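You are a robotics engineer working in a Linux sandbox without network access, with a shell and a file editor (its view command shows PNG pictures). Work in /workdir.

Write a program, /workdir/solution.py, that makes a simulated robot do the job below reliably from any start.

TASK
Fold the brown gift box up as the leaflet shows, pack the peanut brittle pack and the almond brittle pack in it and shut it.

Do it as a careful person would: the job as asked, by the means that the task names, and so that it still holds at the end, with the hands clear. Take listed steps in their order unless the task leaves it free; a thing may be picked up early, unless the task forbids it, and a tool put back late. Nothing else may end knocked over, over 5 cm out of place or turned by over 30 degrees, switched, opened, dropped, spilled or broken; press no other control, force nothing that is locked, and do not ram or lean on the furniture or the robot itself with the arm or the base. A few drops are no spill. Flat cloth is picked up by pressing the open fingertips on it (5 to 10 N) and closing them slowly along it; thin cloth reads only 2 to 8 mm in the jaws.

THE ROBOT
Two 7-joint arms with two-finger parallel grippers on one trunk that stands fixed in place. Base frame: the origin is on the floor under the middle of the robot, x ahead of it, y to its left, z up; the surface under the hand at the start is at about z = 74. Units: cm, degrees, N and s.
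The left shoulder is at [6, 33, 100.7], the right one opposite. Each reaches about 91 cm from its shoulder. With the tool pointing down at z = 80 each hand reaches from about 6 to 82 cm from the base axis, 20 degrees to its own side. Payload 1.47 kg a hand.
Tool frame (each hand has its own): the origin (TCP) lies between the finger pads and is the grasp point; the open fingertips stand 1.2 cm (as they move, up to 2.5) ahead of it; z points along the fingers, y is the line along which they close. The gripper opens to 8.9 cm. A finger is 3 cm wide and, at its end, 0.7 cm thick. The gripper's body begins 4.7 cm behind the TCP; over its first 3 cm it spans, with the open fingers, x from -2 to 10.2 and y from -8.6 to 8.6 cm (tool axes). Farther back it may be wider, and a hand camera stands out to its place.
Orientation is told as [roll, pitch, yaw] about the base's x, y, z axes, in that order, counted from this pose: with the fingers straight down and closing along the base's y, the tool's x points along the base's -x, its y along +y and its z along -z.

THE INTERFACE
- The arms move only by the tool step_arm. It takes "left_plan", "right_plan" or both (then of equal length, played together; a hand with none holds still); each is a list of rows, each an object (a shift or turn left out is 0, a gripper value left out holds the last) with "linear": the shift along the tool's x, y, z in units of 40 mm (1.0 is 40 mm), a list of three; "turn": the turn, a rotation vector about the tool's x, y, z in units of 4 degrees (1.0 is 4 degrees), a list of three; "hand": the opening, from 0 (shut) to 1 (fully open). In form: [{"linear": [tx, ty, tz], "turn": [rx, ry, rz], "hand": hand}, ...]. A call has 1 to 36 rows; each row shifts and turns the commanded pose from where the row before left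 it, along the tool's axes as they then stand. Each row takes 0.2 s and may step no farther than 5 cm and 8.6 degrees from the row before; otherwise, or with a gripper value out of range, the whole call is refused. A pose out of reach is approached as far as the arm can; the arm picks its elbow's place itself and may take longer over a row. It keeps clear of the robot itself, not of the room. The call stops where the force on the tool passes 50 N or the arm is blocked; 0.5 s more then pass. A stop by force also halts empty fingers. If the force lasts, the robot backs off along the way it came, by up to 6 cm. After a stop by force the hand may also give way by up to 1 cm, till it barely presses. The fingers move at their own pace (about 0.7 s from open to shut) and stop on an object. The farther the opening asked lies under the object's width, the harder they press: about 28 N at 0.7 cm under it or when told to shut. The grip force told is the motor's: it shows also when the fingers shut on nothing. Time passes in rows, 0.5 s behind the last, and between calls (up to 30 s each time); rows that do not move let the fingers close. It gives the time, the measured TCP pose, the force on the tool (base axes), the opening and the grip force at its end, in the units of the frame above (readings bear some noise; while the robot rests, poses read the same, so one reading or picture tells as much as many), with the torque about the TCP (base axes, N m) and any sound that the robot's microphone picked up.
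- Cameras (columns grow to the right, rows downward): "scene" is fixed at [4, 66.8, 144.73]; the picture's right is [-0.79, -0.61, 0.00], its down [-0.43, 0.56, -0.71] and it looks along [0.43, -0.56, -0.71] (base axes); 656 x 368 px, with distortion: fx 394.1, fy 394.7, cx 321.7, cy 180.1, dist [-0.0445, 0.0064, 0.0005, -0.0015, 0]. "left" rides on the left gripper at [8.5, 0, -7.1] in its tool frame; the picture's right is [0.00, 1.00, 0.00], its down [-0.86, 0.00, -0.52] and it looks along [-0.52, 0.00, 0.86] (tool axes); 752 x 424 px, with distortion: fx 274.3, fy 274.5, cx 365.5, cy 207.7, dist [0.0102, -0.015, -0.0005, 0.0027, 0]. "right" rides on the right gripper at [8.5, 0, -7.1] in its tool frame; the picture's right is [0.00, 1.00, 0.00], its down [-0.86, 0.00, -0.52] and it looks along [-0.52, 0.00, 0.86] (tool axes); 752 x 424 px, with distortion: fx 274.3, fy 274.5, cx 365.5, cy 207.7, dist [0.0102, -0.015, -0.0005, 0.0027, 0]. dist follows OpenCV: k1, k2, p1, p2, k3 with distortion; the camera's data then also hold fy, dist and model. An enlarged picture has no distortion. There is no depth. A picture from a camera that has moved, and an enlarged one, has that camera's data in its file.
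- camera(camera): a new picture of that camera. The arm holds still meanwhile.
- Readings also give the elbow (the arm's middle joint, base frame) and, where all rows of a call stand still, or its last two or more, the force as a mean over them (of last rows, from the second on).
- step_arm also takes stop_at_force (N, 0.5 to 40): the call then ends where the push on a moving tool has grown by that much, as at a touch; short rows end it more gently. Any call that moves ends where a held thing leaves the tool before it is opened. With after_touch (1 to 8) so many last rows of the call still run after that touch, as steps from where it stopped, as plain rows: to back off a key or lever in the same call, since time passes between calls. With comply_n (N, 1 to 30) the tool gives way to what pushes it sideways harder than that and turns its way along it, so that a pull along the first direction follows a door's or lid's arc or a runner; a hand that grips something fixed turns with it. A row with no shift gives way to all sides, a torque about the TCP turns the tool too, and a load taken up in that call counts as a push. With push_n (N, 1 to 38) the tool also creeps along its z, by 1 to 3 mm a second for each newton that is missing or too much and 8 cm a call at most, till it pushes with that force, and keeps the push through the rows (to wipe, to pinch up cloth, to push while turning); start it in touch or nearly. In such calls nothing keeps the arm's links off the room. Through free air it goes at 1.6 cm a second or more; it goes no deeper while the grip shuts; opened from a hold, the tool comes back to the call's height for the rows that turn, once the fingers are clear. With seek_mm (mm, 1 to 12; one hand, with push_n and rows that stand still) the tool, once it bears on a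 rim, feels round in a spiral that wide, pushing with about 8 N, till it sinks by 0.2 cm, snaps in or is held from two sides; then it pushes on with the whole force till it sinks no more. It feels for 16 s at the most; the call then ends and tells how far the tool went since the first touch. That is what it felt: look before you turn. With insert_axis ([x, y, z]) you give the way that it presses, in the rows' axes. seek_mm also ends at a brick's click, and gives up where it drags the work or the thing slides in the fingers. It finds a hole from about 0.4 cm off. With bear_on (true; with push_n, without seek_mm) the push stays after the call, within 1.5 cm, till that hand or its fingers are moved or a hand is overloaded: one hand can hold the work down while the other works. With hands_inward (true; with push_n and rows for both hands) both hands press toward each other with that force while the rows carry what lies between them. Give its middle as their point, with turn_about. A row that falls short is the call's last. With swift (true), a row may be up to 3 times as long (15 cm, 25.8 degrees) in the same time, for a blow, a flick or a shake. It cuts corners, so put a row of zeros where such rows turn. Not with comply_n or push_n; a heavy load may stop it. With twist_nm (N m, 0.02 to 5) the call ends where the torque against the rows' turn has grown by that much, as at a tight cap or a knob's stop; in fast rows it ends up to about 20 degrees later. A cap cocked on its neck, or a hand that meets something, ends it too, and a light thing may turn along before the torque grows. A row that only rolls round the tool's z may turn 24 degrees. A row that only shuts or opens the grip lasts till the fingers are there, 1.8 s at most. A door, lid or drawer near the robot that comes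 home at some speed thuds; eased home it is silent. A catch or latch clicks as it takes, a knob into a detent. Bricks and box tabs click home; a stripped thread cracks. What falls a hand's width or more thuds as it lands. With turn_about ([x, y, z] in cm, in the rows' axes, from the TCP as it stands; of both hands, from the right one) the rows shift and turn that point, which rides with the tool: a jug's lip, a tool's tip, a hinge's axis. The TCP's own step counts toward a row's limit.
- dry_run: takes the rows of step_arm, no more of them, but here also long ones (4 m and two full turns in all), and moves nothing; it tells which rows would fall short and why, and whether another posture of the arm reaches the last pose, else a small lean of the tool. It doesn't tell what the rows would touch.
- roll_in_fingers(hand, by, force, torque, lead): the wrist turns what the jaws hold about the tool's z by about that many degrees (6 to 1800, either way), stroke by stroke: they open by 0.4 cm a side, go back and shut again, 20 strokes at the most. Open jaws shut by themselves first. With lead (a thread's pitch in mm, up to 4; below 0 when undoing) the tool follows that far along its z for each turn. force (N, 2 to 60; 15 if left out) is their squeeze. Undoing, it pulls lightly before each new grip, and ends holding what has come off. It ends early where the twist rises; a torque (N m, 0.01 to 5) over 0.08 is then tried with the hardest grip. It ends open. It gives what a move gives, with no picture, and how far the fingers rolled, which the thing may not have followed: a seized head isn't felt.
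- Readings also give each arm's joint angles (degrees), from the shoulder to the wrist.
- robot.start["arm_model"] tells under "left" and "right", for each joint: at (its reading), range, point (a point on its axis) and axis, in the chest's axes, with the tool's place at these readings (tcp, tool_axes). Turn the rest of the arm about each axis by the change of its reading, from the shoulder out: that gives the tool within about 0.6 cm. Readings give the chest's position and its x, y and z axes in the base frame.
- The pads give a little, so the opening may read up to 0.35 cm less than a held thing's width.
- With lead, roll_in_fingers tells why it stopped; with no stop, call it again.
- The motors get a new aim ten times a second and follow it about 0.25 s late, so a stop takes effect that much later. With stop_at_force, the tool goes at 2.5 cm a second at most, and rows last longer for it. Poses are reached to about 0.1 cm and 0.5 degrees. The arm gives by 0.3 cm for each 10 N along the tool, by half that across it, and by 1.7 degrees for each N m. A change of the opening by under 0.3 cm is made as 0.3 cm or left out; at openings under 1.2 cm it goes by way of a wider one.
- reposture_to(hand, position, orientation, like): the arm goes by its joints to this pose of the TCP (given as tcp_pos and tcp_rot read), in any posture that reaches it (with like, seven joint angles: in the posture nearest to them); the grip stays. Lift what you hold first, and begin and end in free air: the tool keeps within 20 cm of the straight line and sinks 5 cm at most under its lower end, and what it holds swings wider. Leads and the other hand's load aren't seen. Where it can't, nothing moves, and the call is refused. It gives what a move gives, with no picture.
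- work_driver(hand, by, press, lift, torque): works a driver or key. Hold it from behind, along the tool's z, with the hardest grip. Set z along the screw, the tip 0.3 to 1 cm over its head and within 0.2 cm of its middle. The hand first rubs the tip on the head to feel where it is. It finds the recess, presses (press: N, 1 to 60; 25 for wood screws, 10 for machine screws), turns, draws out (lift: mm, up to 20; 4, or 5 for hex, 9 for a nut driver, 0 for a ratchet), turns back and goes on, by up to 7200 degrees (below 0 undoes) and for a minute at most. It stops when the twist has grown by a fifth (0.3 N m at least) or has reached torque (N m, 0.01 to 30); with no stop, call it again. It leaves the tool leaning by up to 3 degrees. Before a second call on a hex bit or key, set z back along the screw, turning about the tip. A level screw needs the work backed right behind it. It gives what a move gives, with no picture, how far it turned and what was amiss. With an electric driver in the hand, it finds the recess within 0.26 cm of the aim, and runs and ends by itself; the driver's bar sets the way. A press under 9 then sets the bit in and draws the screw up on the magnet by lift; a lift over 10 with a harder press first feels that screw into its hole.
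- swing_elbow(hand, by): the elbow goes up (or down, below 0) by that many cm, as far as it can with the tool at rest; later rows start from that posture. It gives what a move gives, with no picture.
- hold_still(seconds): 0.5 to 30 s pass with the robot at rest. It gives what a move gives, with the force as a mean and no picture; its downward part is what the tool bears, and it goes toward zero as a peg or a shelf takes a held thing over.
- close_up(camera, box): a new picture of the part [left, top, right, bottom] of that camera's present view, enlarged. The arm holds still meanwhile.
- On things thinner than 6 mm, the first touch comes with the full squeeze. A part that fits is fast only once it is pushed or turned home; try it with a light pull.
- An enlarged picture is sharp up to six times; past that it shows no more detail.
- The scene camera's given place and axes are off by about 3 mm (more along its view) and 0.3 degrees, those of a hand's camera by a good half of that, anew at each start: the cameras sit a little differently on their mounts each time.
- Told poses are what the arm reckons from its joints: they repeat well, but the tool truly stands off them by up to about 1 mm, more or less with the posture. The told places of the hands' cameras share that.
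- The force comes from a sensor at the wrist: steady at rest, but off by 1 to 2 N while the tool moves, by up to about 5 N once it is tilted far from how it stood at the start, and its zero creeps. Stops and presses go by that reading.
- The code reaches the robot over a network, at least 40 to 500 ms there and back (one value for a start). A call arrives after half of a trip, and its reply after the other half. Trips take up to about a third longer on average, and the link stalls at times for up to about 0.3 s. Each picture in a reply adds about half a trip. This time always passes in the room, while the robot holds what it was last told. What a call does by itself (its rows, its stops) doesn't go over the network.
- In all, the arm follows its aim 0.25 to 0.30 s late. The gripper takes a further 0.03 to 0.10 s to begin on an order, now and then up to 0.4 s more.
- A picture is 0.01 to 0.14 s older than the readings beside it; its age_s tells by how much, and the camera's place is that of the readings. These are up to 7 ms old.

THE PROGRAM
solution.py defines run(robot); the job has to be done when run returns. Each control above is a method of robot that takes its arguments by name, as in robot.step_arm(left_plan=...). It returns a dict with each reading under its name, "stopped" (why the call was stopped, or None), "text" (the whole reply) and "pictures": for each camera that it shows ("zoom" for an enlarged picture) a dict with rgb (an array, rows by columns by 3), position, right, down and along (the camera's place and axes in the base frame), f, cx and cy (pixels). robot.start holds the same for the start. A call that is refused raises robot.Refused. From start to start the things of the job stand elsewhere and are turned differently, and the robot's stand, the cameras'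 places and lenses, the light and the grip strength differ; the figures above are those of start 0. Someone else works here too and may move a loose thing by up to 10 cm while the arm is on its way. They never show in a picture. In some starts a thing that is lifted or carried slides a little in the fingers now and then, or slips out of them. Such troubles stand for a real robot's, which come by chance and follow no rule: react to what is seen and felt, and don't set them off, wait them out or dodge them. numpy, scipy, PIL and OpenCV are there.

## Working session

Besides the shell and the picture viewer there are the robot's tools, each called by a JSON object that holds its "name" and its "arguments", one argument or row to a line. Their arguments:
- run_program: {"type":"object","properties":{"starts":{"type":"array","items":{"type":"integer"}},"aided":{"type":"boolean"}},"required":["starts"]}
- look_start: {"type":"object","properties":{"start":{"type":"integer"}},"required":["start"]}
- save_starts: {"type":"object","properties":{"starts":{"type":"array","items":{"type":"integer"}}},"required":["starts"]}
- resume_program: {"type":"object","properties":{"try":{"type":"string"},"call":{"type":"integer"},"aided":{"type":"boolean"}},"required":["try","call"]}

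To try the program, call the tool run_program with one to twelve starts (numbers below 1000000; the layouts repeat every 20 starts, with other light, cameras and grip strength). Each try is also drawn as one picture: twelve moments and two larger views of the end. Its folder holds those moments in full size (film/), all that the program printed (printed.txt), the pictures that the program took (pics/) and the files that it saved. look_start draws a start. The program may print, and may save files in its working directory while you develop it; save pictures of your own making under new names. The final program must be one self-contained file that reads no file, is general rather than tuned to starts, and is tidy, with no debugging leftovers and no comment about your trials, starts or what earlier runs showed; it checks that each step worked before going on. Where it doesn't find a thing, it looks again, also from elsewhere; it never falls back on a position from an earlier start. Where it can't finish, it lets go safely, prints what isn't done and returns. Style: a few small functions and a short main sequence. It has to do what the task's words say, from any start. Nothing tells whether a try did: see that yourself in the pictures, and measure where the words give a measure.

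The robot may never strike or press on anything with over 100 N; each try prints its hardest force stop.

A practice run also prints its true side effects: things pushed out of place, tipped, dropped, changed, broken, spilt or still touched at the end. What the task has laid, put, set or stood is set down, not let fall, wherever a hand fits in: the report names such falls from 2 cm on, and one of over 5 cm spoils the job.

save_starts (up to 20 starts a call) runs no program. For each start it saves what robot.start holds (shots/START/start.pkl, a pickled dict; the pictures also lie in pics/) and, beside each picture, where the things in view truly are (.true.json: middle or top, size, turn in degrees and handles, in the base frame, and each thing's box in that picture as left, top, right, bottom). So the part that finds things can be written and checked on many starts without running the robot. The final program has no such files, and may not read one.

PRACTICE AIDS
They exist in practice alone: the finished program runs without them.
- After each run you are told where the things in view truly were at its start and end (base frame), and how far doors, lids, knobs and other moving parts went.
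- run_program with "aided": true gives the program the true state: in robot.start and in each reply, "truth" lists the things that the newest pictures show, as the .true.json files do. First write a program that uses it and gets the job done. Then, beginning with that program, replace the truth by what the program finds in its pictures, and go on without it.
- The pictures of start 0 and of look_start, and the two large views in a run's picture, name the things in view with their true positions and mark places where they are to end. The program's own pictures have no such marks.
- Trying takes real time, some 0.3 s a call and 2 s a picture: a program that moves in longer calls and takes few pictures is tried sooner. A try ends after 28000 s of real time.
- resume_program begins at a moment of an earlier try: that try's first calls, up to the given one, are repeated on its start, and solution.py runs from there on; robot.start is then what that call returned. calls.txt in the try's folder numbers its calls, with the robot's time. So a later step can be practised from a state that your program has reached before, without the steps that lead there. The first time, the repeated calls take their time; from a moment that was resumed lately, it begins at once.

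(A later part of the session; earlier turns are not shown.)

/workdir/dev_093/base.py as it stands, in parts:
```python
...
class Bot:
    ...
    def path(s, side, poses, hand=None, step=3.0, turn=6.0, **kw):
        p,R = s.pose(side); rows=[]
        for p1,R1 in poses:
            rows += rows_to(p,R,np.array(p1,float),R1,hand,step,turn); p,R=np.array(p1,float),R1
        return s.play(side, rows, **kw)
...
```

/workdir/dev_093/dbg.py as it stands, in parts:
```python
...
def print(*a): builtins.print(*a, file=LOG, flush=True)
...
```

View /tmp/m096.png

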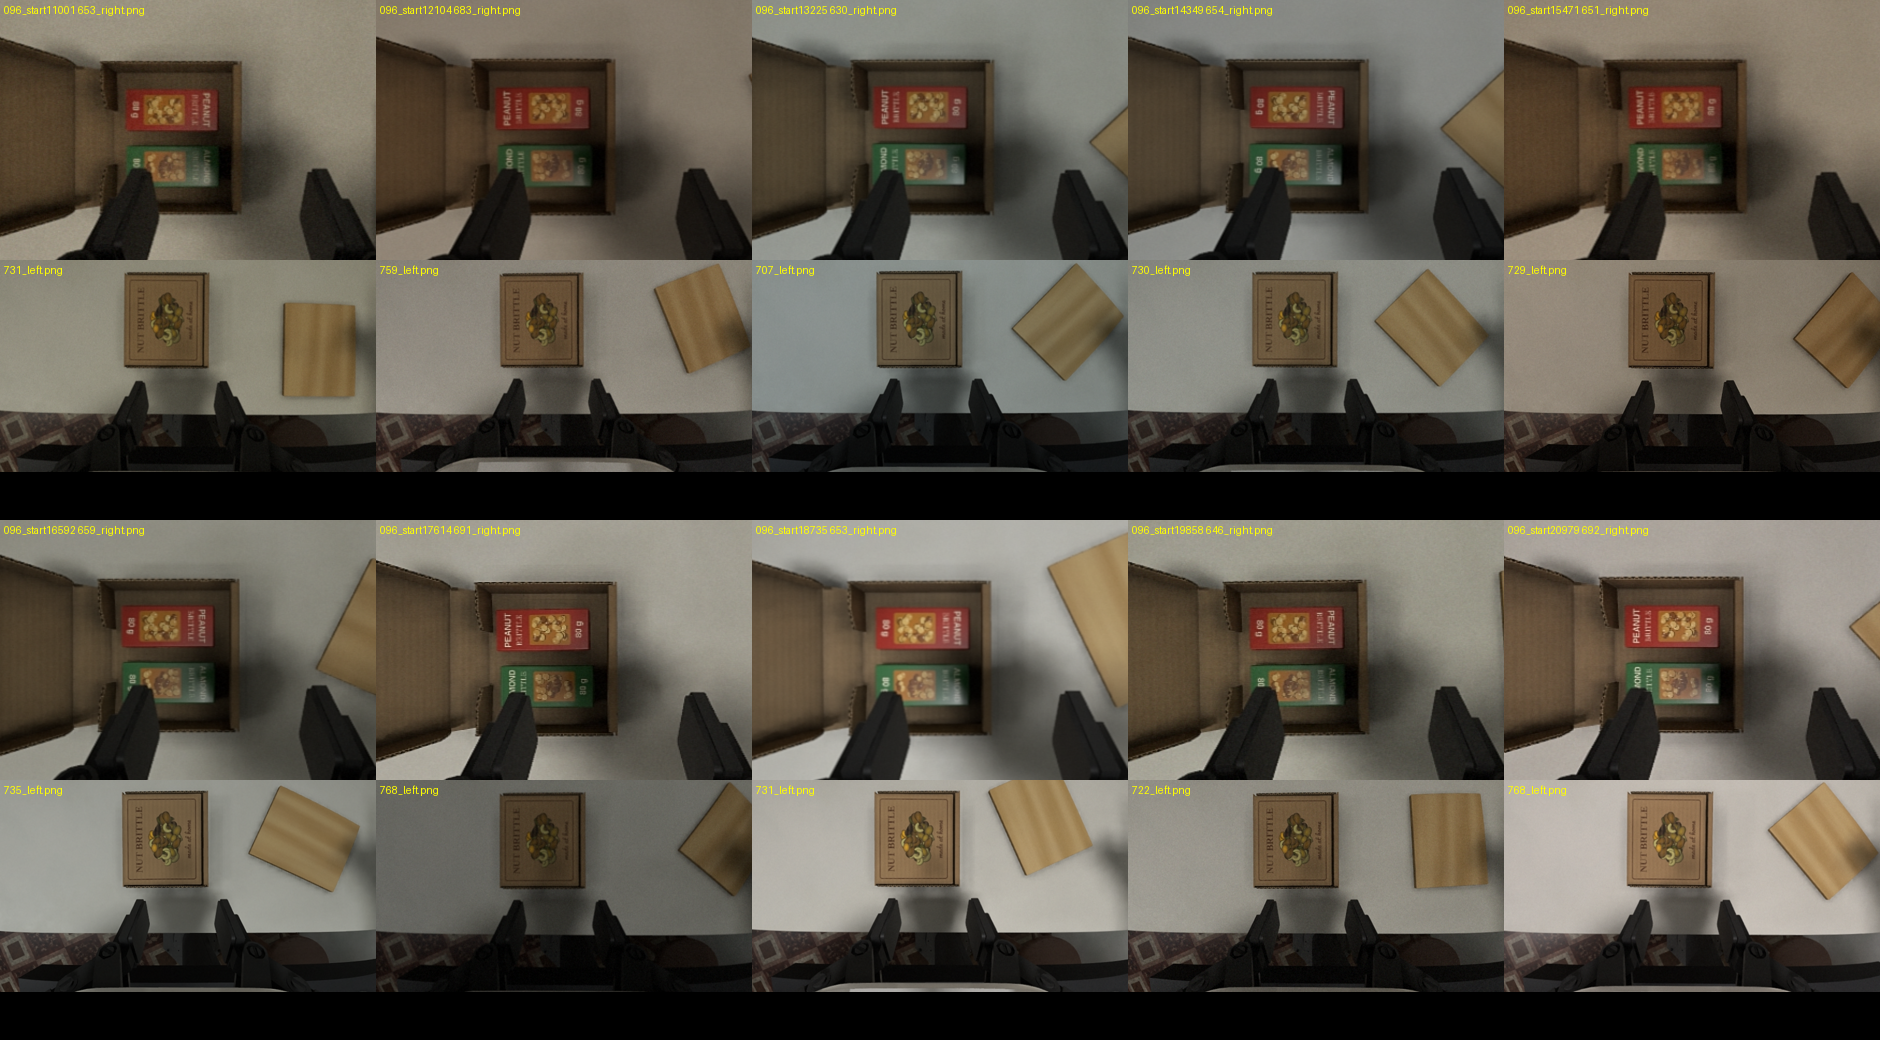

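View /workdir/runs/096_start12104/film.png

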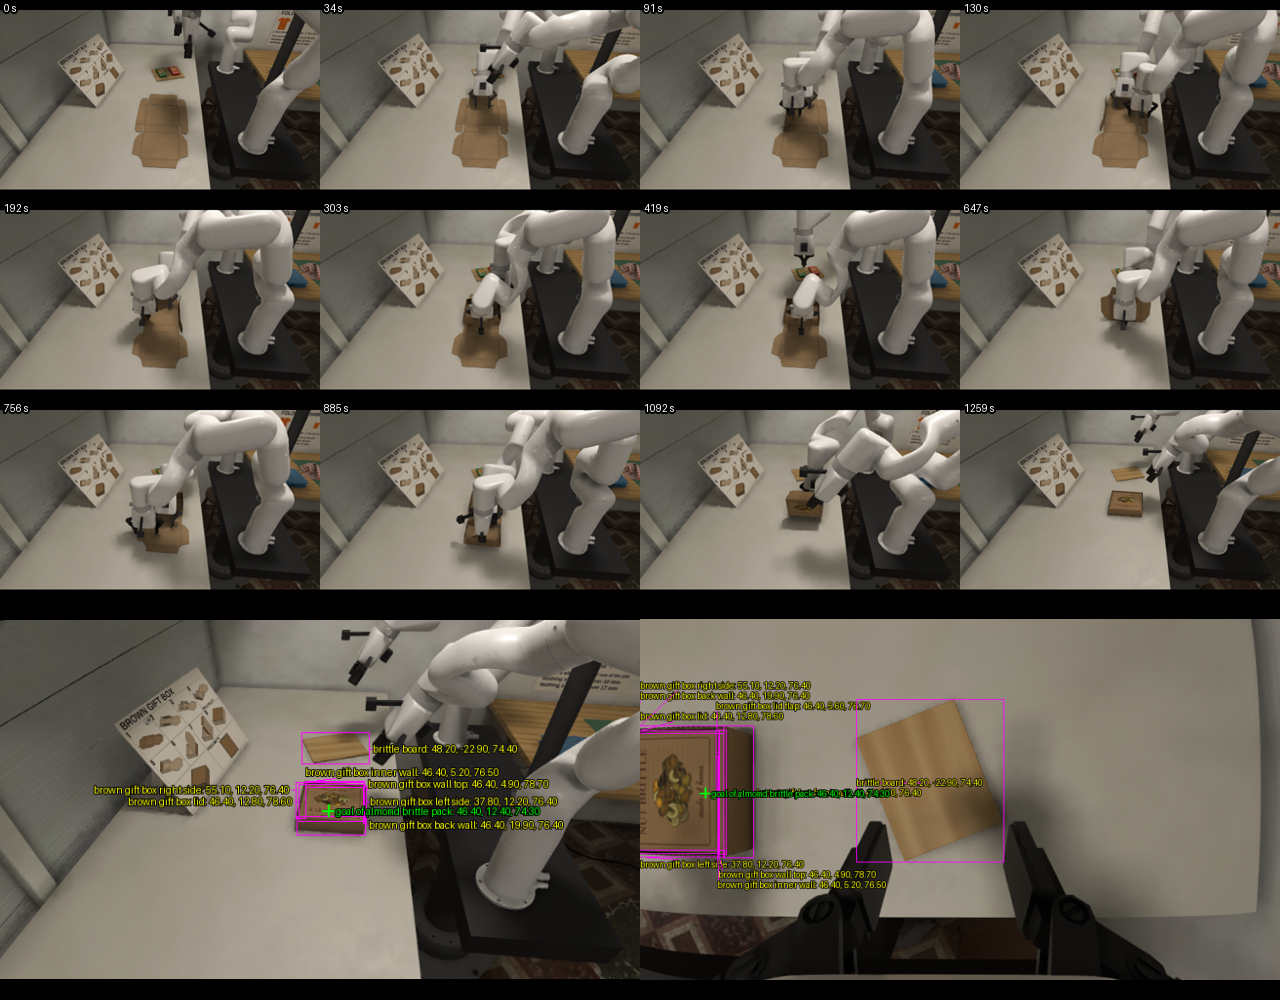

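```bash
cd /workdir && python3 - <<'E'
from PIL import Image, ImageDraw
import glob, os
W,H=376,212
m=Image.new('RGB',(W*4,H*6))
for r,s in enumerate([17614,16592,18735]):
    fs=sorted(glob.glob(f'runs/096_start{s}/pics/*_right.png'))[2:]
    for i,f in enumerate(fs):
        im=Image.open(f).convert('RGB').resize((W,H)); ImageDraw.Draw(im).text((4,4),f'{s} '+os.path.basename(f),fill=(255,255,0))
        m.paste(im,(W*(i%4),H*(2*r+i//4)))
m.save('/tmp/mextra2.png')
E
for s in 11001 12104 13225 14349 15471 16592 17614 18735 19858 20979; do python3 - $s <<'E'
import sys,glob,os
s=sys.argv[1]
n=[(int(os.path.basename(f)[:3]),os.path.basename(f)[4]) for f in sorted(glob.glob(f'runs/096_start{s}/pics/*.png'))]
i=[k for k,(a,c) in enumerate(n) if c=='r' and a>0][0]
print(s,'front-wall stage length',n[i+1][0]-n[i][0])
E
done
awk '{t=$2; printf "%s:%.1f%s ", $1, t-p, ($4=="step_arm"?"":"("$4")"); p=t}' runs/096_start12104/calls.txt | tr ' ' '\n' | sed -n 165,335p | tr '\n' ' '
```

```text
11001 front-wall stage length 95
12104 front-wall stage length 161
13225 front-wall stage length 94
14349 front-wall stage length 90
15471 front-wall stage length 93
16592 front-wall stage length 92
17614 front-wall stage length 93
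18735 front-wall stage length 92
19858 front-wall stage length 90
20979 front-wall stage length 97
165:1.4 166:1.3 167:1.4 168:1.6 169:1.3 170:1.6 171:1.3 172:2.6 173:1.2 174:1.3 175:1.1 176:5.4 177:1.7(hold_still) 178:2.6 179:1.6 180:1.3 181:3.4 182:1.1 183:1.4 184:5.6 185:1.7 186:1.6 187:1.7 188:4.8 189:1.6 190:3.7 191:1.5 192:1.4 193:1.5 194:1.4 195:2.0 196:1.7 197:1.7 198:1.6 199:1.4 200:1.1 201:1.8 202:1.3 203:3.8(hold_still) 204:2.1 205:1.4 206:1.4 207:1.3 208:1.4 209:1.3 210:1.4 211:1.4 212:1.3 213:2.0 214:1.4 215:1.7 216:2.6 217:1.2 218:2.5(reposture_to) 219:1.0 220:1.9 221:1.8 222:2.2 223:1.7 224:1.8 225:2.2 226:3.5 227:1.5 228:1.4 229:1.8 230:1.1 231:1.4 232:1.3 233:1.8 234:1.4 235:2.5 236:2.9 237:1.9 238:1.9 239:1.9 240:2.4 241:1.4 242:1.1 243:1.0 244:5.5 245:1.7(hold_still) 246:1.9 247:1.8 248:3.5 249:1.3 250:1.4 251:5.6 252:2.0 253:1.3 254:1.8 255:1.4 256:4.8 257:1.5 258:3.6 259:1.3 260:1.4 261:1.6 262:1.4 263:1.9 264:1.9 265:1.6 266:1.6 267:1.3 268:1.2 269:1.2 270:1.9 271:3.7(hold_still) 272:2.8 273:1.4 274:1.3 275:1.4 276:1.4 277:1.3 278:1.4 279:1.4 280:1.3 281:2.0 282:1.4 283:1.7 284:2.6 285:1.2 286:1.1 287:1.2 288:1.9 289:2.0 290:1.8 291:1.3 292:1.4 293:1.9 294:3.0 295:1.7 296:4.0 297:1.5(reposture_to) 298:1.0 299:0.2(camera) 300:2.3 301:0.2(camera) 302:1.5 303:1.2 304:2.1 305:1.4 306:1.4 307:1.4 308:2.3 309:1.4 310:0.2(camera) 311:2.1(reposture_to) 312:0.9 313:1.8 314:1.4 315:1.3 316:1.4 317:1.3 318:1.4 319:1.3 320:2.4 321:1.4 322:1.3 323:1.5 324:1.4 325:1.3 326:1.8 327:1.8 328:1.7 329:1.8 330:2.5 331:1.4 332:3.8 333:6.4 334:3.5 335:3.4 
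```

View /tmp/mextra2.png

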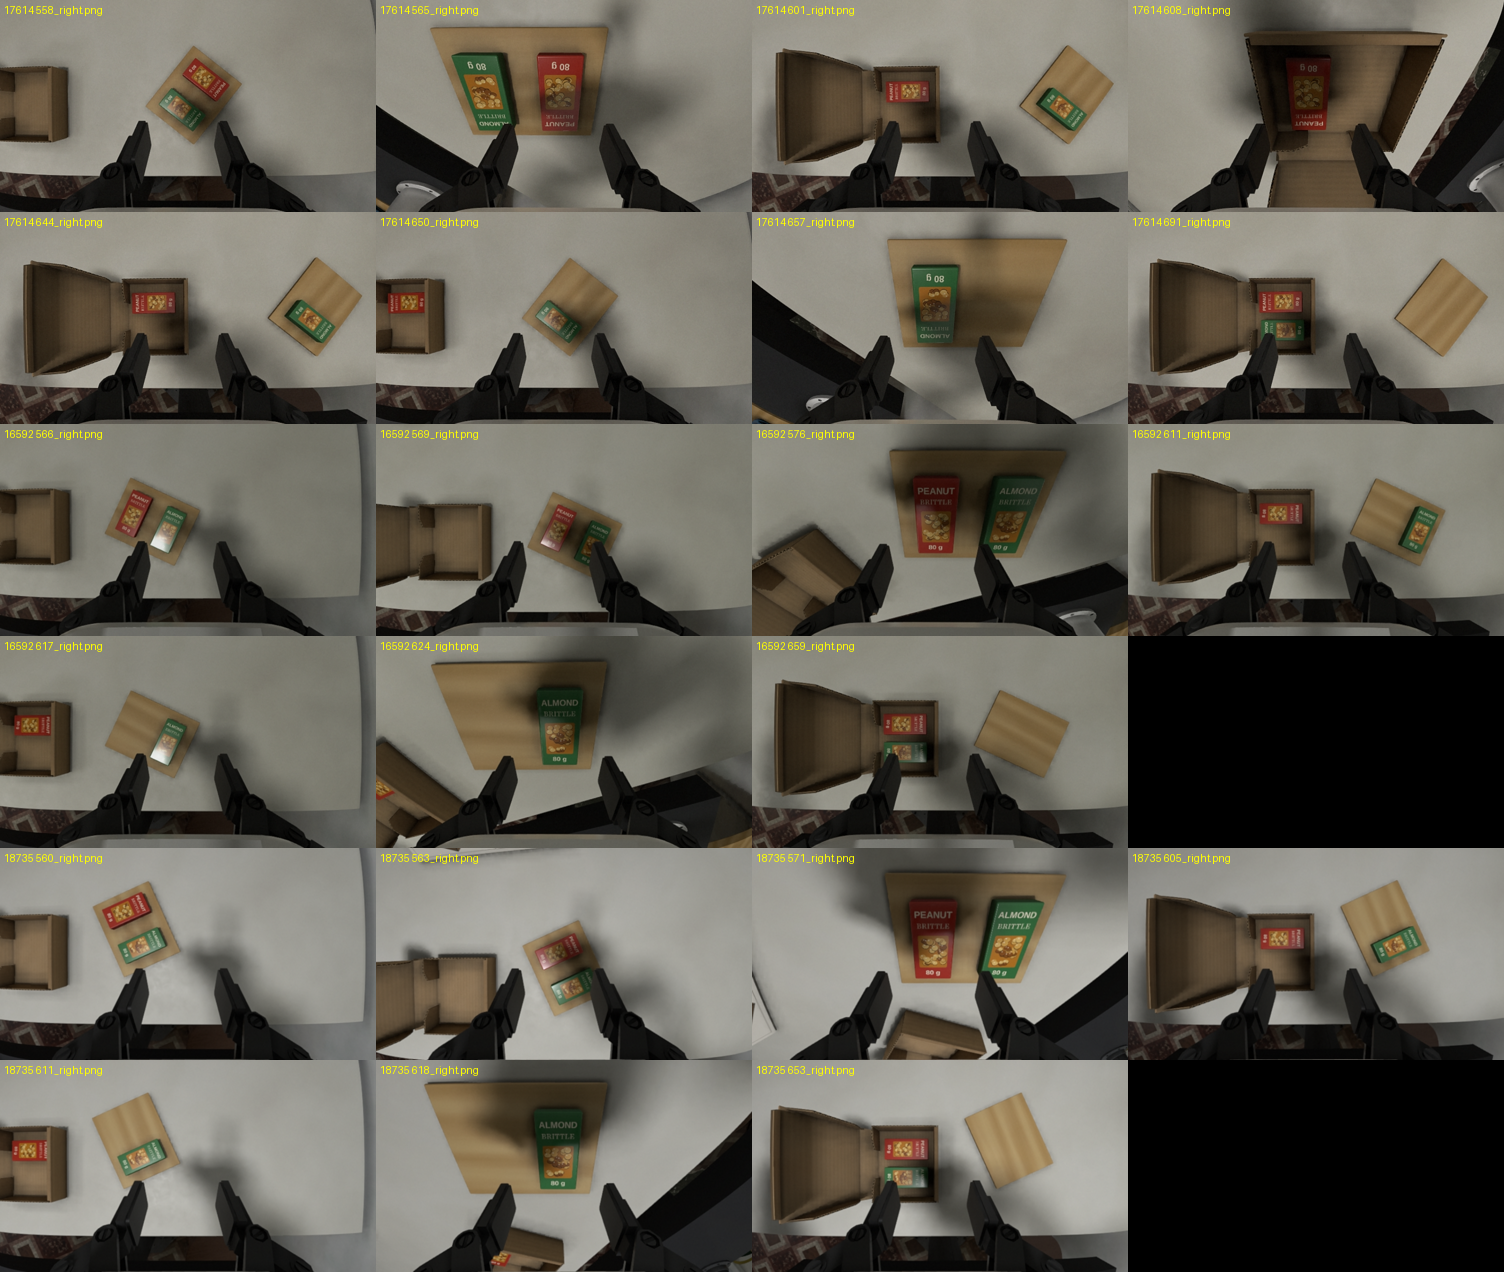

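```bash
cd /workdir && cat dev/b.py && cat dev/s.sh && ls dev && diff -rq dev dev_093 | head; sed -n 465,495p final_v1.py
```

```text
"""b.py [run first] [until=step]: build a dev solution.py; with run and first, embed the state at that step's start."""
import sys, pickle, glob, os
args = [a for a in sys.argv[1:] if '=' not in a]; opt = dict(a.split('=') for a in sys.argv[1:] if '=' in a)
state = first = None
if args:
    d = glob.glob(f'/workdir/runs/{args[0]}*')[0]; first = args[1]
    state = pickle.load(open(d+'/aims.pkl','rb'))[opt.get('at', first)]
    calls = [l.split() for l in open(d+'/calls.txt') if l[0].isdigit()]
    print('resume', os.path.relpath(d,'/workdir'), 'call', [c for c in calls if abs(float(c[1])-state[0]) < 0.06][-1][0])
if 'final' in opt:
    import re
    src = ''.join(open(f'/workdir/dev/{n}.py').read() for n in ('core','see','fold','main'))
    src = ''.join(re.sub(r'; show\(.*', '', l) for l in src.splitlines(True) if not l.rstrip().endswith('#D'))
    assert 'show(' not in src and '#D' not in src
    open('/workdir/solution.py','w').write(src); print(len(src.splitlines()), 'lines; longest', max(map(len, src.splitlines()))); sys.exit()
src = ''.join(open(f'/workdir/dev/{n}.py').read() for n in ('core','dbg','see','fold','main',*opt.get('with','').split()))
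open('/workdir/solution.py','w').write(src + f"\nSTATE, FIRST, UNTIL = {state!r}, {first!r}, {opt.get('until')!r}\nDEV_STEPS = globals().get('DEV_STEPS', STEPS)\nrun = dev_run\n")
#!/bin/bash
# s.sh run-prefix [pattern]: step lines of each start
for d in /workdir/runs/${1}*; do echo "# $(basename $d)"; grep -E "${2:-^==|!!|Trouble|Error|Refused}" $d/log.txt | sed -E 's/  +/ /g; s/\[ /[/g; s/<run_path>.//' | cut -c1-${W:-170}; done
a.jpg
a.png
b.jpg
b.py
base.py
core.py
dbg.py
e1.py
e2.py
e3.py
e4.py
e5.py
f1.py
fitc.py
fold.py
fold_061.py
k.sh
m4.py
m_left0.jpg
m_left1.jpg
m_right0.jpg
m_right1.jpg
m_scene0.jpg
m_scene1.jpg
main.py
mont.py
old
p.sh
q.sh
rect.py
rect_raw.png
s.sh
see.py
smoke.py
sub.py
t_b.py
t_loc.py
top.py
truth.py
util.py
v1.py
v10.py
v2.py
v3.py
v4.py
v5.py
v6.py
v7.py
v8.py
v9.py
vv.py
Files dev/a.jpg and dev_093/a.jpg differ
Files dev/fold.py and dev_093/fold.py differ
Files dev/main.py and dev_093/main.py differ
Files dev/smoke.py and dev_093/smoke.py differ


def prise(hand, holder, box, flap, axes, force, angle=34):
    """Bend a flat flap up a little, by the friction of a pad on its edge; tell how far off its place it lay."""
    hinge, out, length = flap
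    edge, way, angles = hinge + out * length, box.axes @ -out, np.linspace(4, angle, 9)
    at = lambda gap, height: box.pose(edge + gap * out + height * UP, axes, FULL, -out)
    for force in force * vec(1, 1.1, 1.25):
        holder.bear(-36 * UP - way * force / 2)
        hand.move(at(0.6, 7), width=FULL)
        hand.move(at(0.6, 0.6))
        hand.tare()
        hand.move(at(0.6, 0.05), step=0.4, settle=1)
        hand.touch(-UP, 0.8, force=1.5, step=0.1)
        hand.shift(*(way * 0.65), step=0.3, settle=1)
        hand.touch(way, 1.2, force=5, step=0.2)
        hand.bear(way * force - 2.5 * UP)
        off, give = (at(0, 0)[0] - hand.measured()[0]) @ way, hand.give()
        start = hand.aim[0] - give @ (way * force - 1.5 * UP)
        pushes = np.add(arc(0, -out, -UP, force, angles), arc(0, UP, -out, 16 / length, angles))
        hand.move(*[(start + box.axes @ (p - edge) + give @ box.axes @ push, hand.aim[1])
                    for p, push in zip(arc(hinge, out, UP, length, angles), pushes)], step=1.5)
        held = hand.push() @ way > force / 2
        hand.move(at(0.9, 0.55 * length), step=1.5)
        if abs(off) > 0.8:
            break
        if held:
            return off
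    return 0
```

```bash
cd /workdir && cat dev/dbg.py && python3 dev/b.py final=1 && md5sum solution.py && python3 dev/b.py until=slide_tray && tail -4 solution.py
```

```text
import pickle
np.set_printoptions(precision=2, suppress=True, linewidth=200)
LAST = {}
HIDE = set()
NCALL = [0]
DATA = []
def log(h):
    r = h.reply; LAST['r'] = r; NCALL[0] += 1
    if r.get('truth'): LAST['t'] = r['truth']
    extra = [l for l in r['text'].split('\n') if any(k in l for k in ('reach','sound','click','heard','left the','slid'))]
    extra = [e for e in extra if not e.startswith('stopped')]
    if (r['stopped'] and 'stop_at' not in str(r['stopped']) and 'left the tool' not in str(r['stopped'])) or extra: print('   !!', r['time_s'], h.side, str(r['stopped'])[:70], [e[:150] for e in extra if not e.startswith('stopped')])
def rec(h):
    DATA.append(dict(side=h.side, aim=h.aim, meas=h.measured(), F=h.read('ft_force')-h.zero, T=h.read('wrist_torque'), q=h.read('joint angles')))
def dump(robot):
    pickle.dump((DATA, robot.start.get('arm_model')), open('data.pkl','wb'))
def truth():
    t = LAST['r'].get('truth') or LAST.get('t') or []
    if isinstance(t, dict): t = t['things']
    return {x['name'].replace('brown gift box','').strip() or 'box': x for x in t}
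def true_frame():
    T = truth(); c = np.array(T['box']['centre'][:2]); yaw = T['box']['yaw']
    if 'lid' in T and abs(T['lid']['now'])<40 and 'front wall' in T:
        d = np.array(T['lid']['pivot'][:2]) - T['front wall']['pivot'][:2]
        yaw = (yaw + ((np.degrees(np.arctan2(d[1], d[0]))-90-yaw+180)%360-180)*0.6)
    return Frame(c[0], c[1], yaw)
SEEN = {}
def show(h, tag='', cam=None):
    """Force, width, and those truths that changed since the last line."""
    if cam: snap(h.robot, cam)
    T = truth(); ab = lambda n: ''.join(w[0] for w in n.split()).upper()
    now = {ab(n): round(t['now']) for n, t in T.items() if 'now' in t}
    for n, k in (('box', 'box'), ('peanut brittle pack', 'P'), ('almond brittle pack', 'A')):
        if n in T: now[k] = ','.join(f'{x:g}' for x in (*T[n]['centre'][:2 + (n != 'box')], T[n]['yaw'], *([T[n]['tilt']] if T[n].get('tilt') else [])))
    new = {k: v for k, v in sorted(now.items()) if SEEN.get(k, 0) != v and not (k in HIDE and abs(SEEN.get(k, 0) - v) < 4)}; SEEN.update(new)
    print(tag, h.side[0], *(h.read('ft_force')-h.zero).round(0).astype(int), 'w' + str(h.read('grip_width').round(1)), '|', ' '.join(f'{k}={v}' for k, v in new.items()))
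def snap(robot, cam='scene', at=None, size=25):
    if at is None: LAST['r'] = robot.camera(camera=cam); return
    if 'p' not in SCENE: SCENE['p'] = robot.start['pictures'].get('scene') or robot.camera(camera='scene')['pictures']['scene']
    p = SCENE['p']
    d = np.array(at)-p['position']; z = d@p['along']; c = p['cx']+p['f']*(d@p['right'])/z; r = p['cy']+p['f']*(d@p['down'])/z; s = size*p['f']/z
    robot.close_up(camera='scene', box=[int(max(0,c-s)),int(max(0,r-s*.56)),int(min(655,c+s)),int(min(367,r+s*.56))])
SCENE = {}
def arm_model(robot): return robot.start.get('arm_model') or {'left': {'at': [39.52, -15.84, -14.57, 119.68, -4.05, 75.72, -153.41], 'range': [[-175.0, 175.0], [-116.0, 118.0], [-175.0, 175.0], [-3.0, 181.0], [-175.0, 175.0], [-95.0, 178.0], [-175.0, 175.0]], 'point': [[6.0, 33.0, 0.0], [6.0, 33.0, 0.0], [-0.17, 38.09, 28.19], [4.44, 36.0, 29.57], [36.1, 20.84, 28.61], [36.1, 20.84, 28.61], [42.9, 17.45, 18.91]], 'axis': [[0.0, 0.0, -1.0], [0.6364, 0.7714, 0.0], [0.2106, -0.1737, -0.962], [0.4292, 0.9006, -0.0687], [-0.8674, 0.4322, 0.2467], [0.4459, 0.8951, -0.0002], [0.0002, 0.0001, 1.0]], 'slides': [False, False, False, False, False, False, False], 'tcp': [42.9, 17.45, 3.93], 'tool_axes': [[-1.0, -0.0019, 0.0002], [-0.0019, 1.0, -0.0001], [-0.0002, -0.0001, -1.0]]}, 'right': {'at': [80.71, -29.89, -48.45, 123.31, -22.39, 78.45, -138.96], 'range': [[-175.0, 175.0], [-116.0, 118.0], [-175.0, 175.0], [-3.0, 181.0], [-175.0, 175.0], [-95.0, 178.0], [-175.0, 175.0]], 'point': [[6.0, -33.0, 0.0], [6.0, -33.0, 0.0], [3.64, -47.41, 25.4], [8.01, -45.06, 27.14], [36.34, -24.31, 27.31], [36.34, -24.31, 27.31], [42.07, -19.32, 17.61]], 'axis': [[0.0, 0.0, 1.0], [-0.9869, 0.1615, 0.0], [-0.0805, -0.4917, 0.867], [-0.5497, 0.7475, 0.3729], [0.7391, 0.6433, -0.2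], [-0.6566, 0.7543, -0.0003], [0.0004, 0.0, -1.0]], 'slides': [False, False, False, False, False, False, False], 'tcp': [42.08, -19.32, 2.63], 'tool_axes': [[-1.0, -0.0001, -0.0004], [-0.0001, 1.0, 0.0], [0.0004, 0.0, -1.0]]}}

def capsules(reply, side, model):
    spin, off, A, P = np.eye(3), np.zeros(3), [], []
    for axis, point, by in zip(model['axis'], model['point'], np.array(reply[side+'_joint angles'])-model['at']):
        A.append(spin@axis); P.append(spin@point+off); st = Rotation.from_rotvec(A[-1]*by, degrees=True).as_matrix()
        spin, off = st@spin, st@(off-P[-1])+P[-1]
    tcp = spin@model['tcp']+off; ax = Rotation.from_euler('xyz', reply[side+'_tcp_rot'], degrees=True).as_matrix()@DOWN
    x,y,z = ax.T; w = 2.2+reply[side+'_grip_width']/2
    return [(P[1],P[3],5.5),(P[3],P[5],4.5),(P[5]-6*A[5],P[5]+6*A[5],4.2),(P[5],P[6]-9*z,4.3),(P[6]-10*z,tcp-9*z,4.2),(tcp-7*z-w*y,tcp-7*z+w*y,2),(tcp+8.5*x-8*z,tcp+3*x-12*z,2),
            (tcp+1*z+(w-2)*y,tcp-5*z+(w-1)*y,1.3),(tcp+1*z-(w-2)*y,tcp-5*z-(w-1)*y,1.3)]
def clearance(h):
    M = arm_model(h.robot); t = np.linspace(0,1,12)[:,None]
    a, b = [capsules(h.reply, s, M[s]) for s in ('left','right')]
    return min(np.linalg.norm((p+(q-p)*t)[:,None]-(u+(v-u)*t)[None],axis=2).min()-r-s for p,q,r in a for u,v,s in b)
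def hands(robot):
    L, R = Hand(robot,'left'), Hand(robot,'right'); LAST['r']=robot.start; L.other, R.other = R, L
    return L, R
LOG = open('log.txt', 'w'); VIEWS = []
import builtins, traceback
def print(*a): builtins.print(*a, file=LOG, flush=True)
def keep(h, pic):
    VIEWS.append(dict(t=h.robot._t, side=h.side, pic=pic, err=h.aim[1] @ h.camera_error, truth=h.robot._last.get('truth')))
    if h.robot._last.get('truth'): LAST['r'] = h.robot._last
class Spy:
    def __init__(self, robot): self._r = robot; self._t = robot.start['time_s']
    def __getattr__(self, name):
        f = getattr(self._r, name)
        if name == 'start': return dict(f, arm_model=arm_model(self._r))
        if name == 'Refused': return f
        def call(*a, **k):
            r = f(*a, **k); self._t = r.get('time_s', self._t); self._last = r; return r
        return call
STATES = {}
def mark(L, R, box, name):
    if L.side != 'left': L, R = R, L
    STATES[name] = (L.robot._t, [(h.aim[0].tolist(), h.aim[1].tolist(), h.zero.tolist(), h.camera_error.tolist(), h.pinning) for h in (L, R)], box and (*box.origin[:2].tolist(), float(box.yaw)))
    T = truth(); ab = lambda n: ''.join(w[0] for w in n.split()).upper()
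    print('==', name, round(L.robot._t), box and np.r_[box.origin[:2], box.yaw].round(1), 'T', SEEN.get('box'), ' '.join(f'{k}={v}' for k, v in SEEN.items() if k != 'box' and v))
def dev_run(robot):
    robot = Spy(robot); L, R = hands(robot); box = None; steps = [s for s in DEV_STEPS]
    if STATE:
        for h, s in zip((L, R), STATE[1]): h.aim = (np.array(s[0]), np.array(s[1])); h.zero = np.array(s[2]); h.camera_error = np.array(s[3]); h.pinning = s[4]
        box = Frame(*STATE[2])
    names = [s.__name__ for s in steps]
    try:
        for step in steps[names.index(FIRST) if FIRST else 0:names.index(UNTIL) + 1 if UNTIL else None]:
            mark(L, R, box, step.__name__); box = step(L, R, box)
        mark(L, R, box, (names + ['end'])[names.index(step.__name__) + 1])
    except Exception as e:
        print(traceback.format_exc()); builtins.print('FAILED', step.__name__, repr(e)[:200]); let_go(L); let_go(R)
    finally:
        pickle.dump(STATES, open('aims.pkl','wb')); pickle.dump(VIEWS, open('views.pkl','wb'))
959 lines; longest 118
41bbd9a45945e4156890b3f0c013d1ed  solution.py

STATE, FIRST, UNTIL = None, None, 'slide_tray'
DEV_STEPS = globals().get('DEV_STEPS', STEPS)
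run = dev_run
```

{"name": "run_program", "arguments": {
  "starts": [12104],
  "aided": true
}}

```text
start 12104: the program ran to its end; ended at 453 s after 243 calls; force stops 0; side effects: gift box is still touched; picture: runs/097_start12104/film.png
truly, at the start (base frame, cm): brown gift box middle [48.0, 19.1, 74.1], turned 3.0 degrees; peanut brittle pack middle [43.7, -24.6, 75.7], turned 22.0 degrees; brown gift box inside top [48.0, 19.2, 74.3], turned 3.0 degrees; almond brittle pack middle [52.4, -21.2, 75.7], turned 22.0 degrees; brown gift box left front ear middle [37.6, 8.4, 74.1], turned to -0.0 degrees (shut 90.0, open 0.0); brittle board middle [48.1, -22.9, 74.4], turned 22.0 degrees; brown gift box left side middle [37.1, 18.5, 74.1], turned to 0.0 degrees (shut 90.0, open 0.0); brown gift box front wall middle [48.5, 9.2, 74.1], turned to -0.0 degrees (shut 90.0, open 0.0); brown gift box wall top middle [48.6, 6.6, 74.1], turned to -0.0 degrees (shut 90.0, open 0.0); brown gift box inner wall middle [48.8, 4.0, 74.1], turned to 0.0 degrees (shut 90.0, open 0.0); brown gift box left back ear middle [36.6, 28.4, 74.1], turned to 0.0 degrees (shut 90.0, open 0.0); brown gift box back wall middle [47.5, 29.0, 74.1], turned to -0.0 degrees (shut 90.0, open 0.0); brown gift box right front ear middle [59.4, 9.5, 74.1], turned to -0.0 degrees (shut 90.0, open 0.0); brown gift box right side middle [58.9, 19.6, 74.1], turned to 0.0 degrees (shut 90.0, open 0.0); brown gift box left lid wing middle [37.1, 38.2, 74.1], turned to 0.0 degrees (shut 90.0, open 0.0); brown gift box right back ear middle [58.4, 29.5, 74.1], turned to 0.0 degrees (shut 90.0, open 0.0)
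truly, at the end (base frame, cm): brown gift box middle [46.0, 12.2, 74.1], turned 0.0 degrees; brown gift box inside top [46.0, 12.3, 74.3], turned 0.0 degrees; almond brittle pack middle [52.4, -21.2, 75.7], turned 22.0 degrees; brown gift box inner wall middle [46.0, 5.2, 76.4], turned to 89.3 degrees (shut 90.0, open 0.0); brown gift box front wall middle [46.0, 4.5, 76.4], turned to 89.3 degrees (shut 90.0, open 0.0); brown gift box wall top middle [46.0, 4.8, 78.7], turned to 89.8 degrees (shut 90.0, open 0.0); brown gift box left side middle [37.3, 12.2, 76.4], turned to 89.3 degrees (shut 90.0, open 0.0); brown gift box right side middle [54.6, 12.2, 76.4], turned to 89.3 degrees (shut 90.0, open 0.0); brown gift box left back ear middle [39.8, 19.4, 76.4], turned to 92.2 degrees (shut 90.0, open 0.0); brown gift box right back ear middle [52.1, 19.4, 76.4], turned to 92.1 degrees (shut 90.0, open 0.0); brown gift box back wall middle [45.9, 22.1, 74.1], turned to 0.0 degrees (shut 90.0, open 0.0); brown gift box lid middle [45.9, 31.5, 74.1], turned to -0.0 degrees (shut 90.0, open 0.0); brown gift box left lid wing middle [36.0, 31.8, 74.2], turned to 0.0 degrees (shut 90.0, open 0.0); brown gift box right lid wing middle [55.8, 31.8, 74.2], turned to 0.0 degrees (shut 90.0, open 0.0); brown gift box lid flap middle [45.9, 40.4, 74.2], turned to 0.0 degrees (shut 90.0, open 0.0); brittle board middle [48.1, -22.9, 74.4], turned 22.0 degrees
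truly, parts that move: brown gift box left front ear turns from 90 (shut) to 0 (open) degrees: -0 at the start, -20.8 to 156.4 on the way, 89.6 at the end; brown gift box left side turns from 90 (shut) to 0 (open) degrees: 0 at the start, 0 to 143.4 on the way, 89.3 at the end; brown gift box front wall turns from 90 (shut) to 0 (open) degrees: -0 at the start, -0 to 90.6 on the way, 89.3 at the end; brown gift box wall top turns from 90 (shut) to 0 (open) degrees: -0 at the start, -0 to 98.2 on the way, 89.8 at the end; brown gift box inner wall turns from 90 (shut) to 0 (open) degrees: 0 at the start, 0 to 107.9 on the way, 89.3 at the end; brown gift box left back ear turns from 90 (shut) to 0 (open) degrees: 0 at the start, -20.8 to 160.3 on the way, 92.2 at the end; brown gift box back wall turns from 90 (shut) to 0 (open) degrees: -0 at the start, -0 to 0.1 on the way, 0 at the end; brown gift box right front ear turns from 90 (shut) to 0 (open) degrees: -0 at the start, -27.9 to 155.9 on the way, 89.6 at the end
```

```bash
cd /workdir && cp final_v1.py solution.py && d=$(ls -d runs/*_start12104 | tail -1) && echo $d && sed -n '/== fold_front/,$p' $d/log.txt | cut -c1-190; grep -n '!!' $d/log.txt | cut -c1-200; grep -n "show(" dev/fold.py | sed -n 1,40p | cut -c1-170
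```

```text
runs/097_start12104
== fold_front 283 [48.  19.1  2.9] T 48.1,19.1,2 A=52.4,-21.2,75.7,22 P=43.7,-24.6,75.7,22 RS=84 RBE=92 RFE=90 LS=82 LBE=92 LFE=90
nudged r 0 0 1 w4.4 | RS=88
nudged r 1 0 1 w4.4 | LS=86
flick 0.19 r 3 -13 7 w8.9 | IW=28 WT=16
off r 0 0 0 w8.9 | FW=1 IW=10 WT=2
raised r 0 -3 1 w4.5 | FW=91 IW=14 WT=8 box=48.1,19,2
front r 0 0 0 w4.4 | FW=47 IW=11 WT=4
tipped r 0 2 5 w0.0 | FW=89 IW=27 LFE=91 WT=55
level r 1 0 16 w0.0 | FW=85 IW=17 LFE=90 LS=87 WT=78 box=48.1,19.1,2
level r 0 -1 30 w0.0 | FW=84 IW=11 LS=90 RFE=89 RS=90 WT=94
swung r 0 2 4 w0.0 | FW=90 IW=50 RFE=90 WT=98
rolled r 0 0 0 w0.0 | FW=52 IW=23 LFE=89 LS=86 RFE=89 RS=88 WT=55
pinch 13.5 r 1 3 4 w1.0 | FW=90 IW=108 LFE=90 LS=89 RFE=90 RS=89 WT=72
open r 0 0 0 w3.5 | IW=101 WT=78
   !! 407.2 right None ['heard: click, click']
press r 1 1 19 w0.0 | IW=94 WT=86
press r 1 0 30 w0.0 | IW=89 WT=90
== slide_tray 416 [48.  19.1  2.9] T 48.1,19.1,2 A=52.4,-21.2,75.7,22 P=43.7,-24.6,75.7,22 RS=89 RBE=92 RFE=90 LS=89 LBE=92 LFE=90 IW=89 WT=90 FW=90
pinch r -1 -2 1 w1.0 | IW=90 WT=91
slid r 0 0 0 w1.0 | box=46,12.2,0
  refit [-0.04  0.06] 0.3 0.91
  refit [-0.05 -0.03] -0.0 0.75
  refit [-0.01  0.01] -0.0 0.78
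pinned r 0 0 30 w6.4 | FW=89 IW=89 WT=90
== fold_back 452 [45.9 12.2  0.3] T 46,12.2,0 A=52.4,-21.2,75.7,22 P=43.7,-24.6,75.7,22 RS=89 RBE=92 RFE=90 LS=89 LBE=92 LFE=90 IW=89 WT=90 FW=89
49:   !! 407.2 right None ['heard: click, click']
20:        hand.move(*[(f.point(tcp), f.axes @ axes) for f in path], step=1.5, settle=2); show(hand,'dragged')
31:            seen = locate(glance(eye), shape, box); show(hand,'pinned')
60:                    for p, push in zip(arc(hinge, out, UP, length, angles), pushes)], step=1.5); show(hand,'flick %.2f' % off)
62:        hand.move(at(0.9, 0.55 * length), step=1.5); show(hand,'off')
77:    hand.move(*at([-0.45, -0.6, -0.75, -0.95, -1.15, -1.35], [4, 10, 18, 29, 45, 60]), step=flap.length / 6); show(hand,'under')
82:    hand.wait(seconds); show(hand,'held')
117:    hand.wait(3); show(hand,'ear held')
119:    hand.back_off(6, settle=1); show(hand,'ear rest')
144:    hand.move(at(10.3, 3), at(10.3, 8), step=1); show(hand,'nudged')
155:    hand.move(*[at(*p) for p in [(9.1, 0.4, 10), (8.2, 1.2, 20), (7.1, 1.8, 30), (5.9, 2.2, 35)] + rise], step=0.7); show(hand,'raised')
157:    hand.move(at(3, 6, 15), at(6, 5, 15), at(6, 11, 10)); show(hand,'front')
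166:    hand.move(at(6, 7.5), at(2.5, 8.3), at(0.8, 7.6), at(0.2, 6.4), at(0.4, 5.5), at(0.6, 5), step=0.6); show(hand,'tipped')
168:        hand.bear(box.axes @ V * 1.5 - force * UP, rounds=2); show(hand,'level')
169:    hand.move(at(0.2, 3.8), at(-1.6, 4), at(-3.4, 3.9), at(-3.5, 2.6), at(-3, 1.5), at(-2.3, 1), step=0.5); show(hand,'swung')
170:    hand.move(at(-3, 1.8), at(-3, 9)); show(hand,'rolled')
185:    hand.wait(3); show(hand,'pinch %.1f' % hand.read('grip_force'))
188:            go(0.2, z, lean, 0.5, swing=2, settle=2); show(hand,'rock %d' % lean)
189:    hand.grip(3.5); show(hand,'open')
200:        hand.bear(-force * UP); show(hand,'press')
229:        hand.move(heel(box, *(on_lid(0, bend, length) + slack * (1, 1 + bend / 20)), -1), step=0.7); show(hand,'bend%d'%bend)
230:    hand.move(heel(box, far + 4, 10, 5), step=1); show(hand,'lifted %.2f' % slack[0])
237:    hand.move(heel(box, far + 3, 1.5, 25), heel(box, far - 1.5, 1.5, 25), heel(box, far - 4, 2, 35), step=1, swing=4); show(hand,'under')
238:    hand.move(*[heel(box, v, z, 35) for _, v, z in tips], step=1); show(hand,'up','right')
239:    hand.move(heel(box, 10.3, 5.3, 40), step=0.7, swing=3); show(hand,'down','right')
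240:    hand.move(heel(box, 13, 2.6, 30), heel(box, 13.2, 0.8, 6), step=0.7, swing=3); show(hand,'low','right')
251:    show(hand,'touch %s' % (box.local(hand.measured()[0]) - box.local(heel(box, 0, 0, 6)[0])),'right')  #D
253:    hand.move(*[(start + box.axes @ (p - edge[0]), axes) for p in edge[1:]], step=0.3); show(hand,'arc','right')
255:    hand.wait(5); show(hand,'held','right')
266:        hand.move(heel(box, 28, 3.4, 15), heel(box, 30, 18, 15), step=1.5); show(hand,'rest','right')
283:    hand.wait(5); show(hand,'laid')
289:        hand.move(*[heel(box, *on_lid(wall, lid, reach), lean) for wall, lid, reach, lean in keys], step=0.6, swing=3); show(hand,str(keys[-1]),'right')
293:    hand.move(heel(box, 13.2, 0.8, 6), step=1.2); show(hand,'low','right')
295:    hand.move(heel(box, 8.2, 3.4, 15), heel(box, 8.2, 6.4, 15), step=0.6); show(hand,'over','right')
303:    guide.move(upright(-9, 6.7), upright(-8.2, 6.3), upright(-7.4, 5.7), upright(-6.45, 5.1), step=0.4, settle=1); show(guide,'in')
305:    guide.bear(-8 * UP, rounds=1); show(guide,'hold')
309:    hand.shift(0, 0, 12, step=0.8); show(hand,'off')
319:    hand.wait(10); show(hand,'pressed')
321:    hand.wait(5); show(hand,'off')
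340:        show(hand,'grasp %.2f %.1f z %.1f' % (hand.read('grip_width'), hand.read('grip_force'), hand.aim[0][2] - TABLE - tip_reach(5)))  #D
350:    hand.touch(-UP, most, step=0.15); show(hand,'down')
```

```bash
cd /workdir && cat > dev/probe.py <<'E'
def run(robot):
    r = robot.start
    print('stopped:', r['stopped'])
    print('\n'.join(l for l in r['text'].split('\n') if any(k in l for k in ('tcp', 'force', 'width', 'heard', 'stop'))))
    t = r.get('truth') or []
    if isinstance(t, dict): t = t['things']
    print({x['name'].replace('brown gift box', '').strip() or 'box': x.get('now', (x['centre'], x['yaw'])) for x in t})
E
cp dev/probe.py solution.py
```

```text
(no output)
```

{"name": "resume_program", "arguments": {
  "try": "096_start12104",
  "call": 215,
  "aided": true
}}

```text
start 12104: the program crashed; ended at 413 s after 0 calls; force stops 0; side effects: gift box is still touched; gift box roll is still touched; picture: runs/098_start12104/film.png
truly, at the start (base frame, cm): brown gift box middle [48.0, 19.1, 74.1], turned 3.0 degrees; peanut brittle pack middle [43.7, -24.6, 75.7], turned 22.0 degrees; brown gift box inside top [48.0, 19.2, 74.3], turned 3.0 degrees; almond brittle pack middle [52.4, -21.2, 75.7], turned 22.0 degrees; brown gift box left front ear middle [37.6, 8.4, 74.1], turned to -0.0 degrees (shut 90.0, open 0.0); brittle board middle [48.1, -22.9, 74.4], turned 22.0 degrees; brown gift box left side middle [37.1, 18.5, 74.1], turned to 0.0 degrees (shut 90.0, open 0.0); brown gift box front wall middle [48.5, 9.2, 74.1], turned to -0.0 degrees (shut 90.0, open 0.0); brown gift box wall top middle [48.6, 6.6, 74.1], turned to -0.0 degrees (shut 90.0, open 0.0); brown gift box inner wall middle [48.8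, 4.0, 74.1], turned to 0.0 degrees (shut 90.0, open 0.0); brown gift box left back ear middle [36.6, 28.4, 74.1], turned to 0.0 degrees (shut 90.0, open 0.0); brown gift box back wall middle [47.5, 29.0, 74.1], turned to -0.0 degrees (shut 90.0, open 0.0); brown gift box right front ear middle [59.4, 9.5, 74.1], turned to -0.0 degrees (shut 90.0, open 0.0); brown gift box right side middle [58.9, 19.6, 74.1], turned to 0.0 degrees (shut 90.0, open 0.0); brown gift box left lid wing middle [37.1, 38.2, 74.1], turned to 0.0 degrees (shut 90.0, open 0.0); brown gift box right back ear middle [58.4, 29.5, 74.1], turned to 0.0 degrees (shut 90.0, open 0.0)
truly, at the end (base frame, cm): brown gift box middle [48.1, 19.1, 74.1], turned 2.0 degrees; peanut brittle pack middle [43.7, -24.6, 75.7], turned 22.0 degrees; brown gift box inside top [48.1, 19.3, 74.3], turned 2.0 degrees; almond brittle pack middle [52.4, -21.2, 75.7], turned 22.0 degrees; brown gift box wall top middle [48.4, 11.8, 78.8], turned to 70.1 degrees (shut 90.0, open 0.0); brown gift box inner wall middle [48.4, 12.2, 76.7], turned to 107.8 degrees (shut 90.0, open 0.0); brown gift box front wall middle [48.5, 11.4, 76.4], turned to 89.7 degrees (shut 90.0, open 0.0); brown gift box left back ear middle [41.7, 26.1, 76.4], turned to 92.2 degrees (shut 90.0, open 0.0); brown gift box left front ear middle [42.6, 11.5, 76.4], turned to 89.6 degrees (shut 90.0, open 0.0); brown gift box right front ear middle [54.3, 12.0, 76.4], turned to 89.6 degrees (shut 90.0, open 0.0); brown gift box back wall middle [47.7, 29.0, 74.2], turned to 0.0 degrees (shut 90.0, open 0.0); brown gift box right back ear middle [53.9, 26.6, 76.4], turned to 91.7 degrees (shut 90.0, open 0.0); brown gift box left side middle [39.5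, 18.7, 76.4], turned to 89.3 degrees (shut 90.0, open 0.0); brown gift box right side middle [56.8, 19.5, 76.4], turned to 89.4 degrees (shut 90.0, open 0.0); brown gift box lid middle [47.3, 38.4, 74.2], turned to -0.0 degrees (shut 90.0, open 0.0); brown gift box left lid wing middle [37.4, 38.3, 74.2], turned to -0.0 degrees (shut 90.0, open 0.0)
truly, parts that move: brown gift box left front ear turns from 90 (shut) to 0 (open) degrees: -0 at the start, -26.4 to 156.3 on the way, 89.6 at the end; brown gift box left side turns from 90 (shut) to 0 (open) degrees: 0 at the start, 0 to 145.5 on the way, 89.3 at the end; brown gift box front wall turns from 90 (shut) to 0 (open) degrees: -0 at the start, -0 to 90.6 on the way, 89.7 at the end; brown gift box wall top turns from 90 (shut) to 0 (open) degrees: -0 at the start, -0 to 98.2 on the way, 70.1 at the end; brown gift box inner wall turns from 90 (shut) to 0 (open) degrees: 0 at the start, 0 to 108.8 on the way, 107.8 at the end; brown gift box left back ear turns from 90 (shut) to 0 (open) degrees: 0 at the start, -26.4 to 160.1 on the way, 92.2 at the end; brown gift box back wall turns from 90 (shut) to 0 (open) degrees: -0 at the start, -0 to -0 on the way, 0 at the end; brown gift box right front ear turns from 90 (shut) to 0 (open) degrees: -0 at the start, -27.9 to 155.7 on the way, 89.6 at the end
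stopped: None
left_tcp_pos: [47.72, 21.68, 76.64]
left_tcp_rot: [1.6, -35.4, -88.1]
left_ft_force: [0.4, -2.0, 27.4]
left_mean force: [0.41, -1.85, 27.51]
left_grip_width: 6.4
left_grip_force: 8.7
right_tcp_pos: [48.42, 11.93, 81.37]
right_tcp_rot: [-1.6, 1.0, -176.8]
right_ft_force: [0.1, -0.2, 29.9]
right_mean force: [0.08, -0.23, 29.85]
right_grip_width: 0.0
right_grip_force: 22.0
Traceback (most recent call last):
  File "solution.py", line 7, in run
    print({x['name'].replace('brown gift box', '').strip() or 'box': x.get('now', (x['centre'], x['yaw'])) for x in t})
                                                                                   ~^^^^^^^^^^
KeyError: 'centre'
```

```bash
cd /workdir && cp final_v1.py solution.py && md5sum solution.py
```

```text
41bbd9a45945e4156890b3f0c013d1ed  solution.py
```

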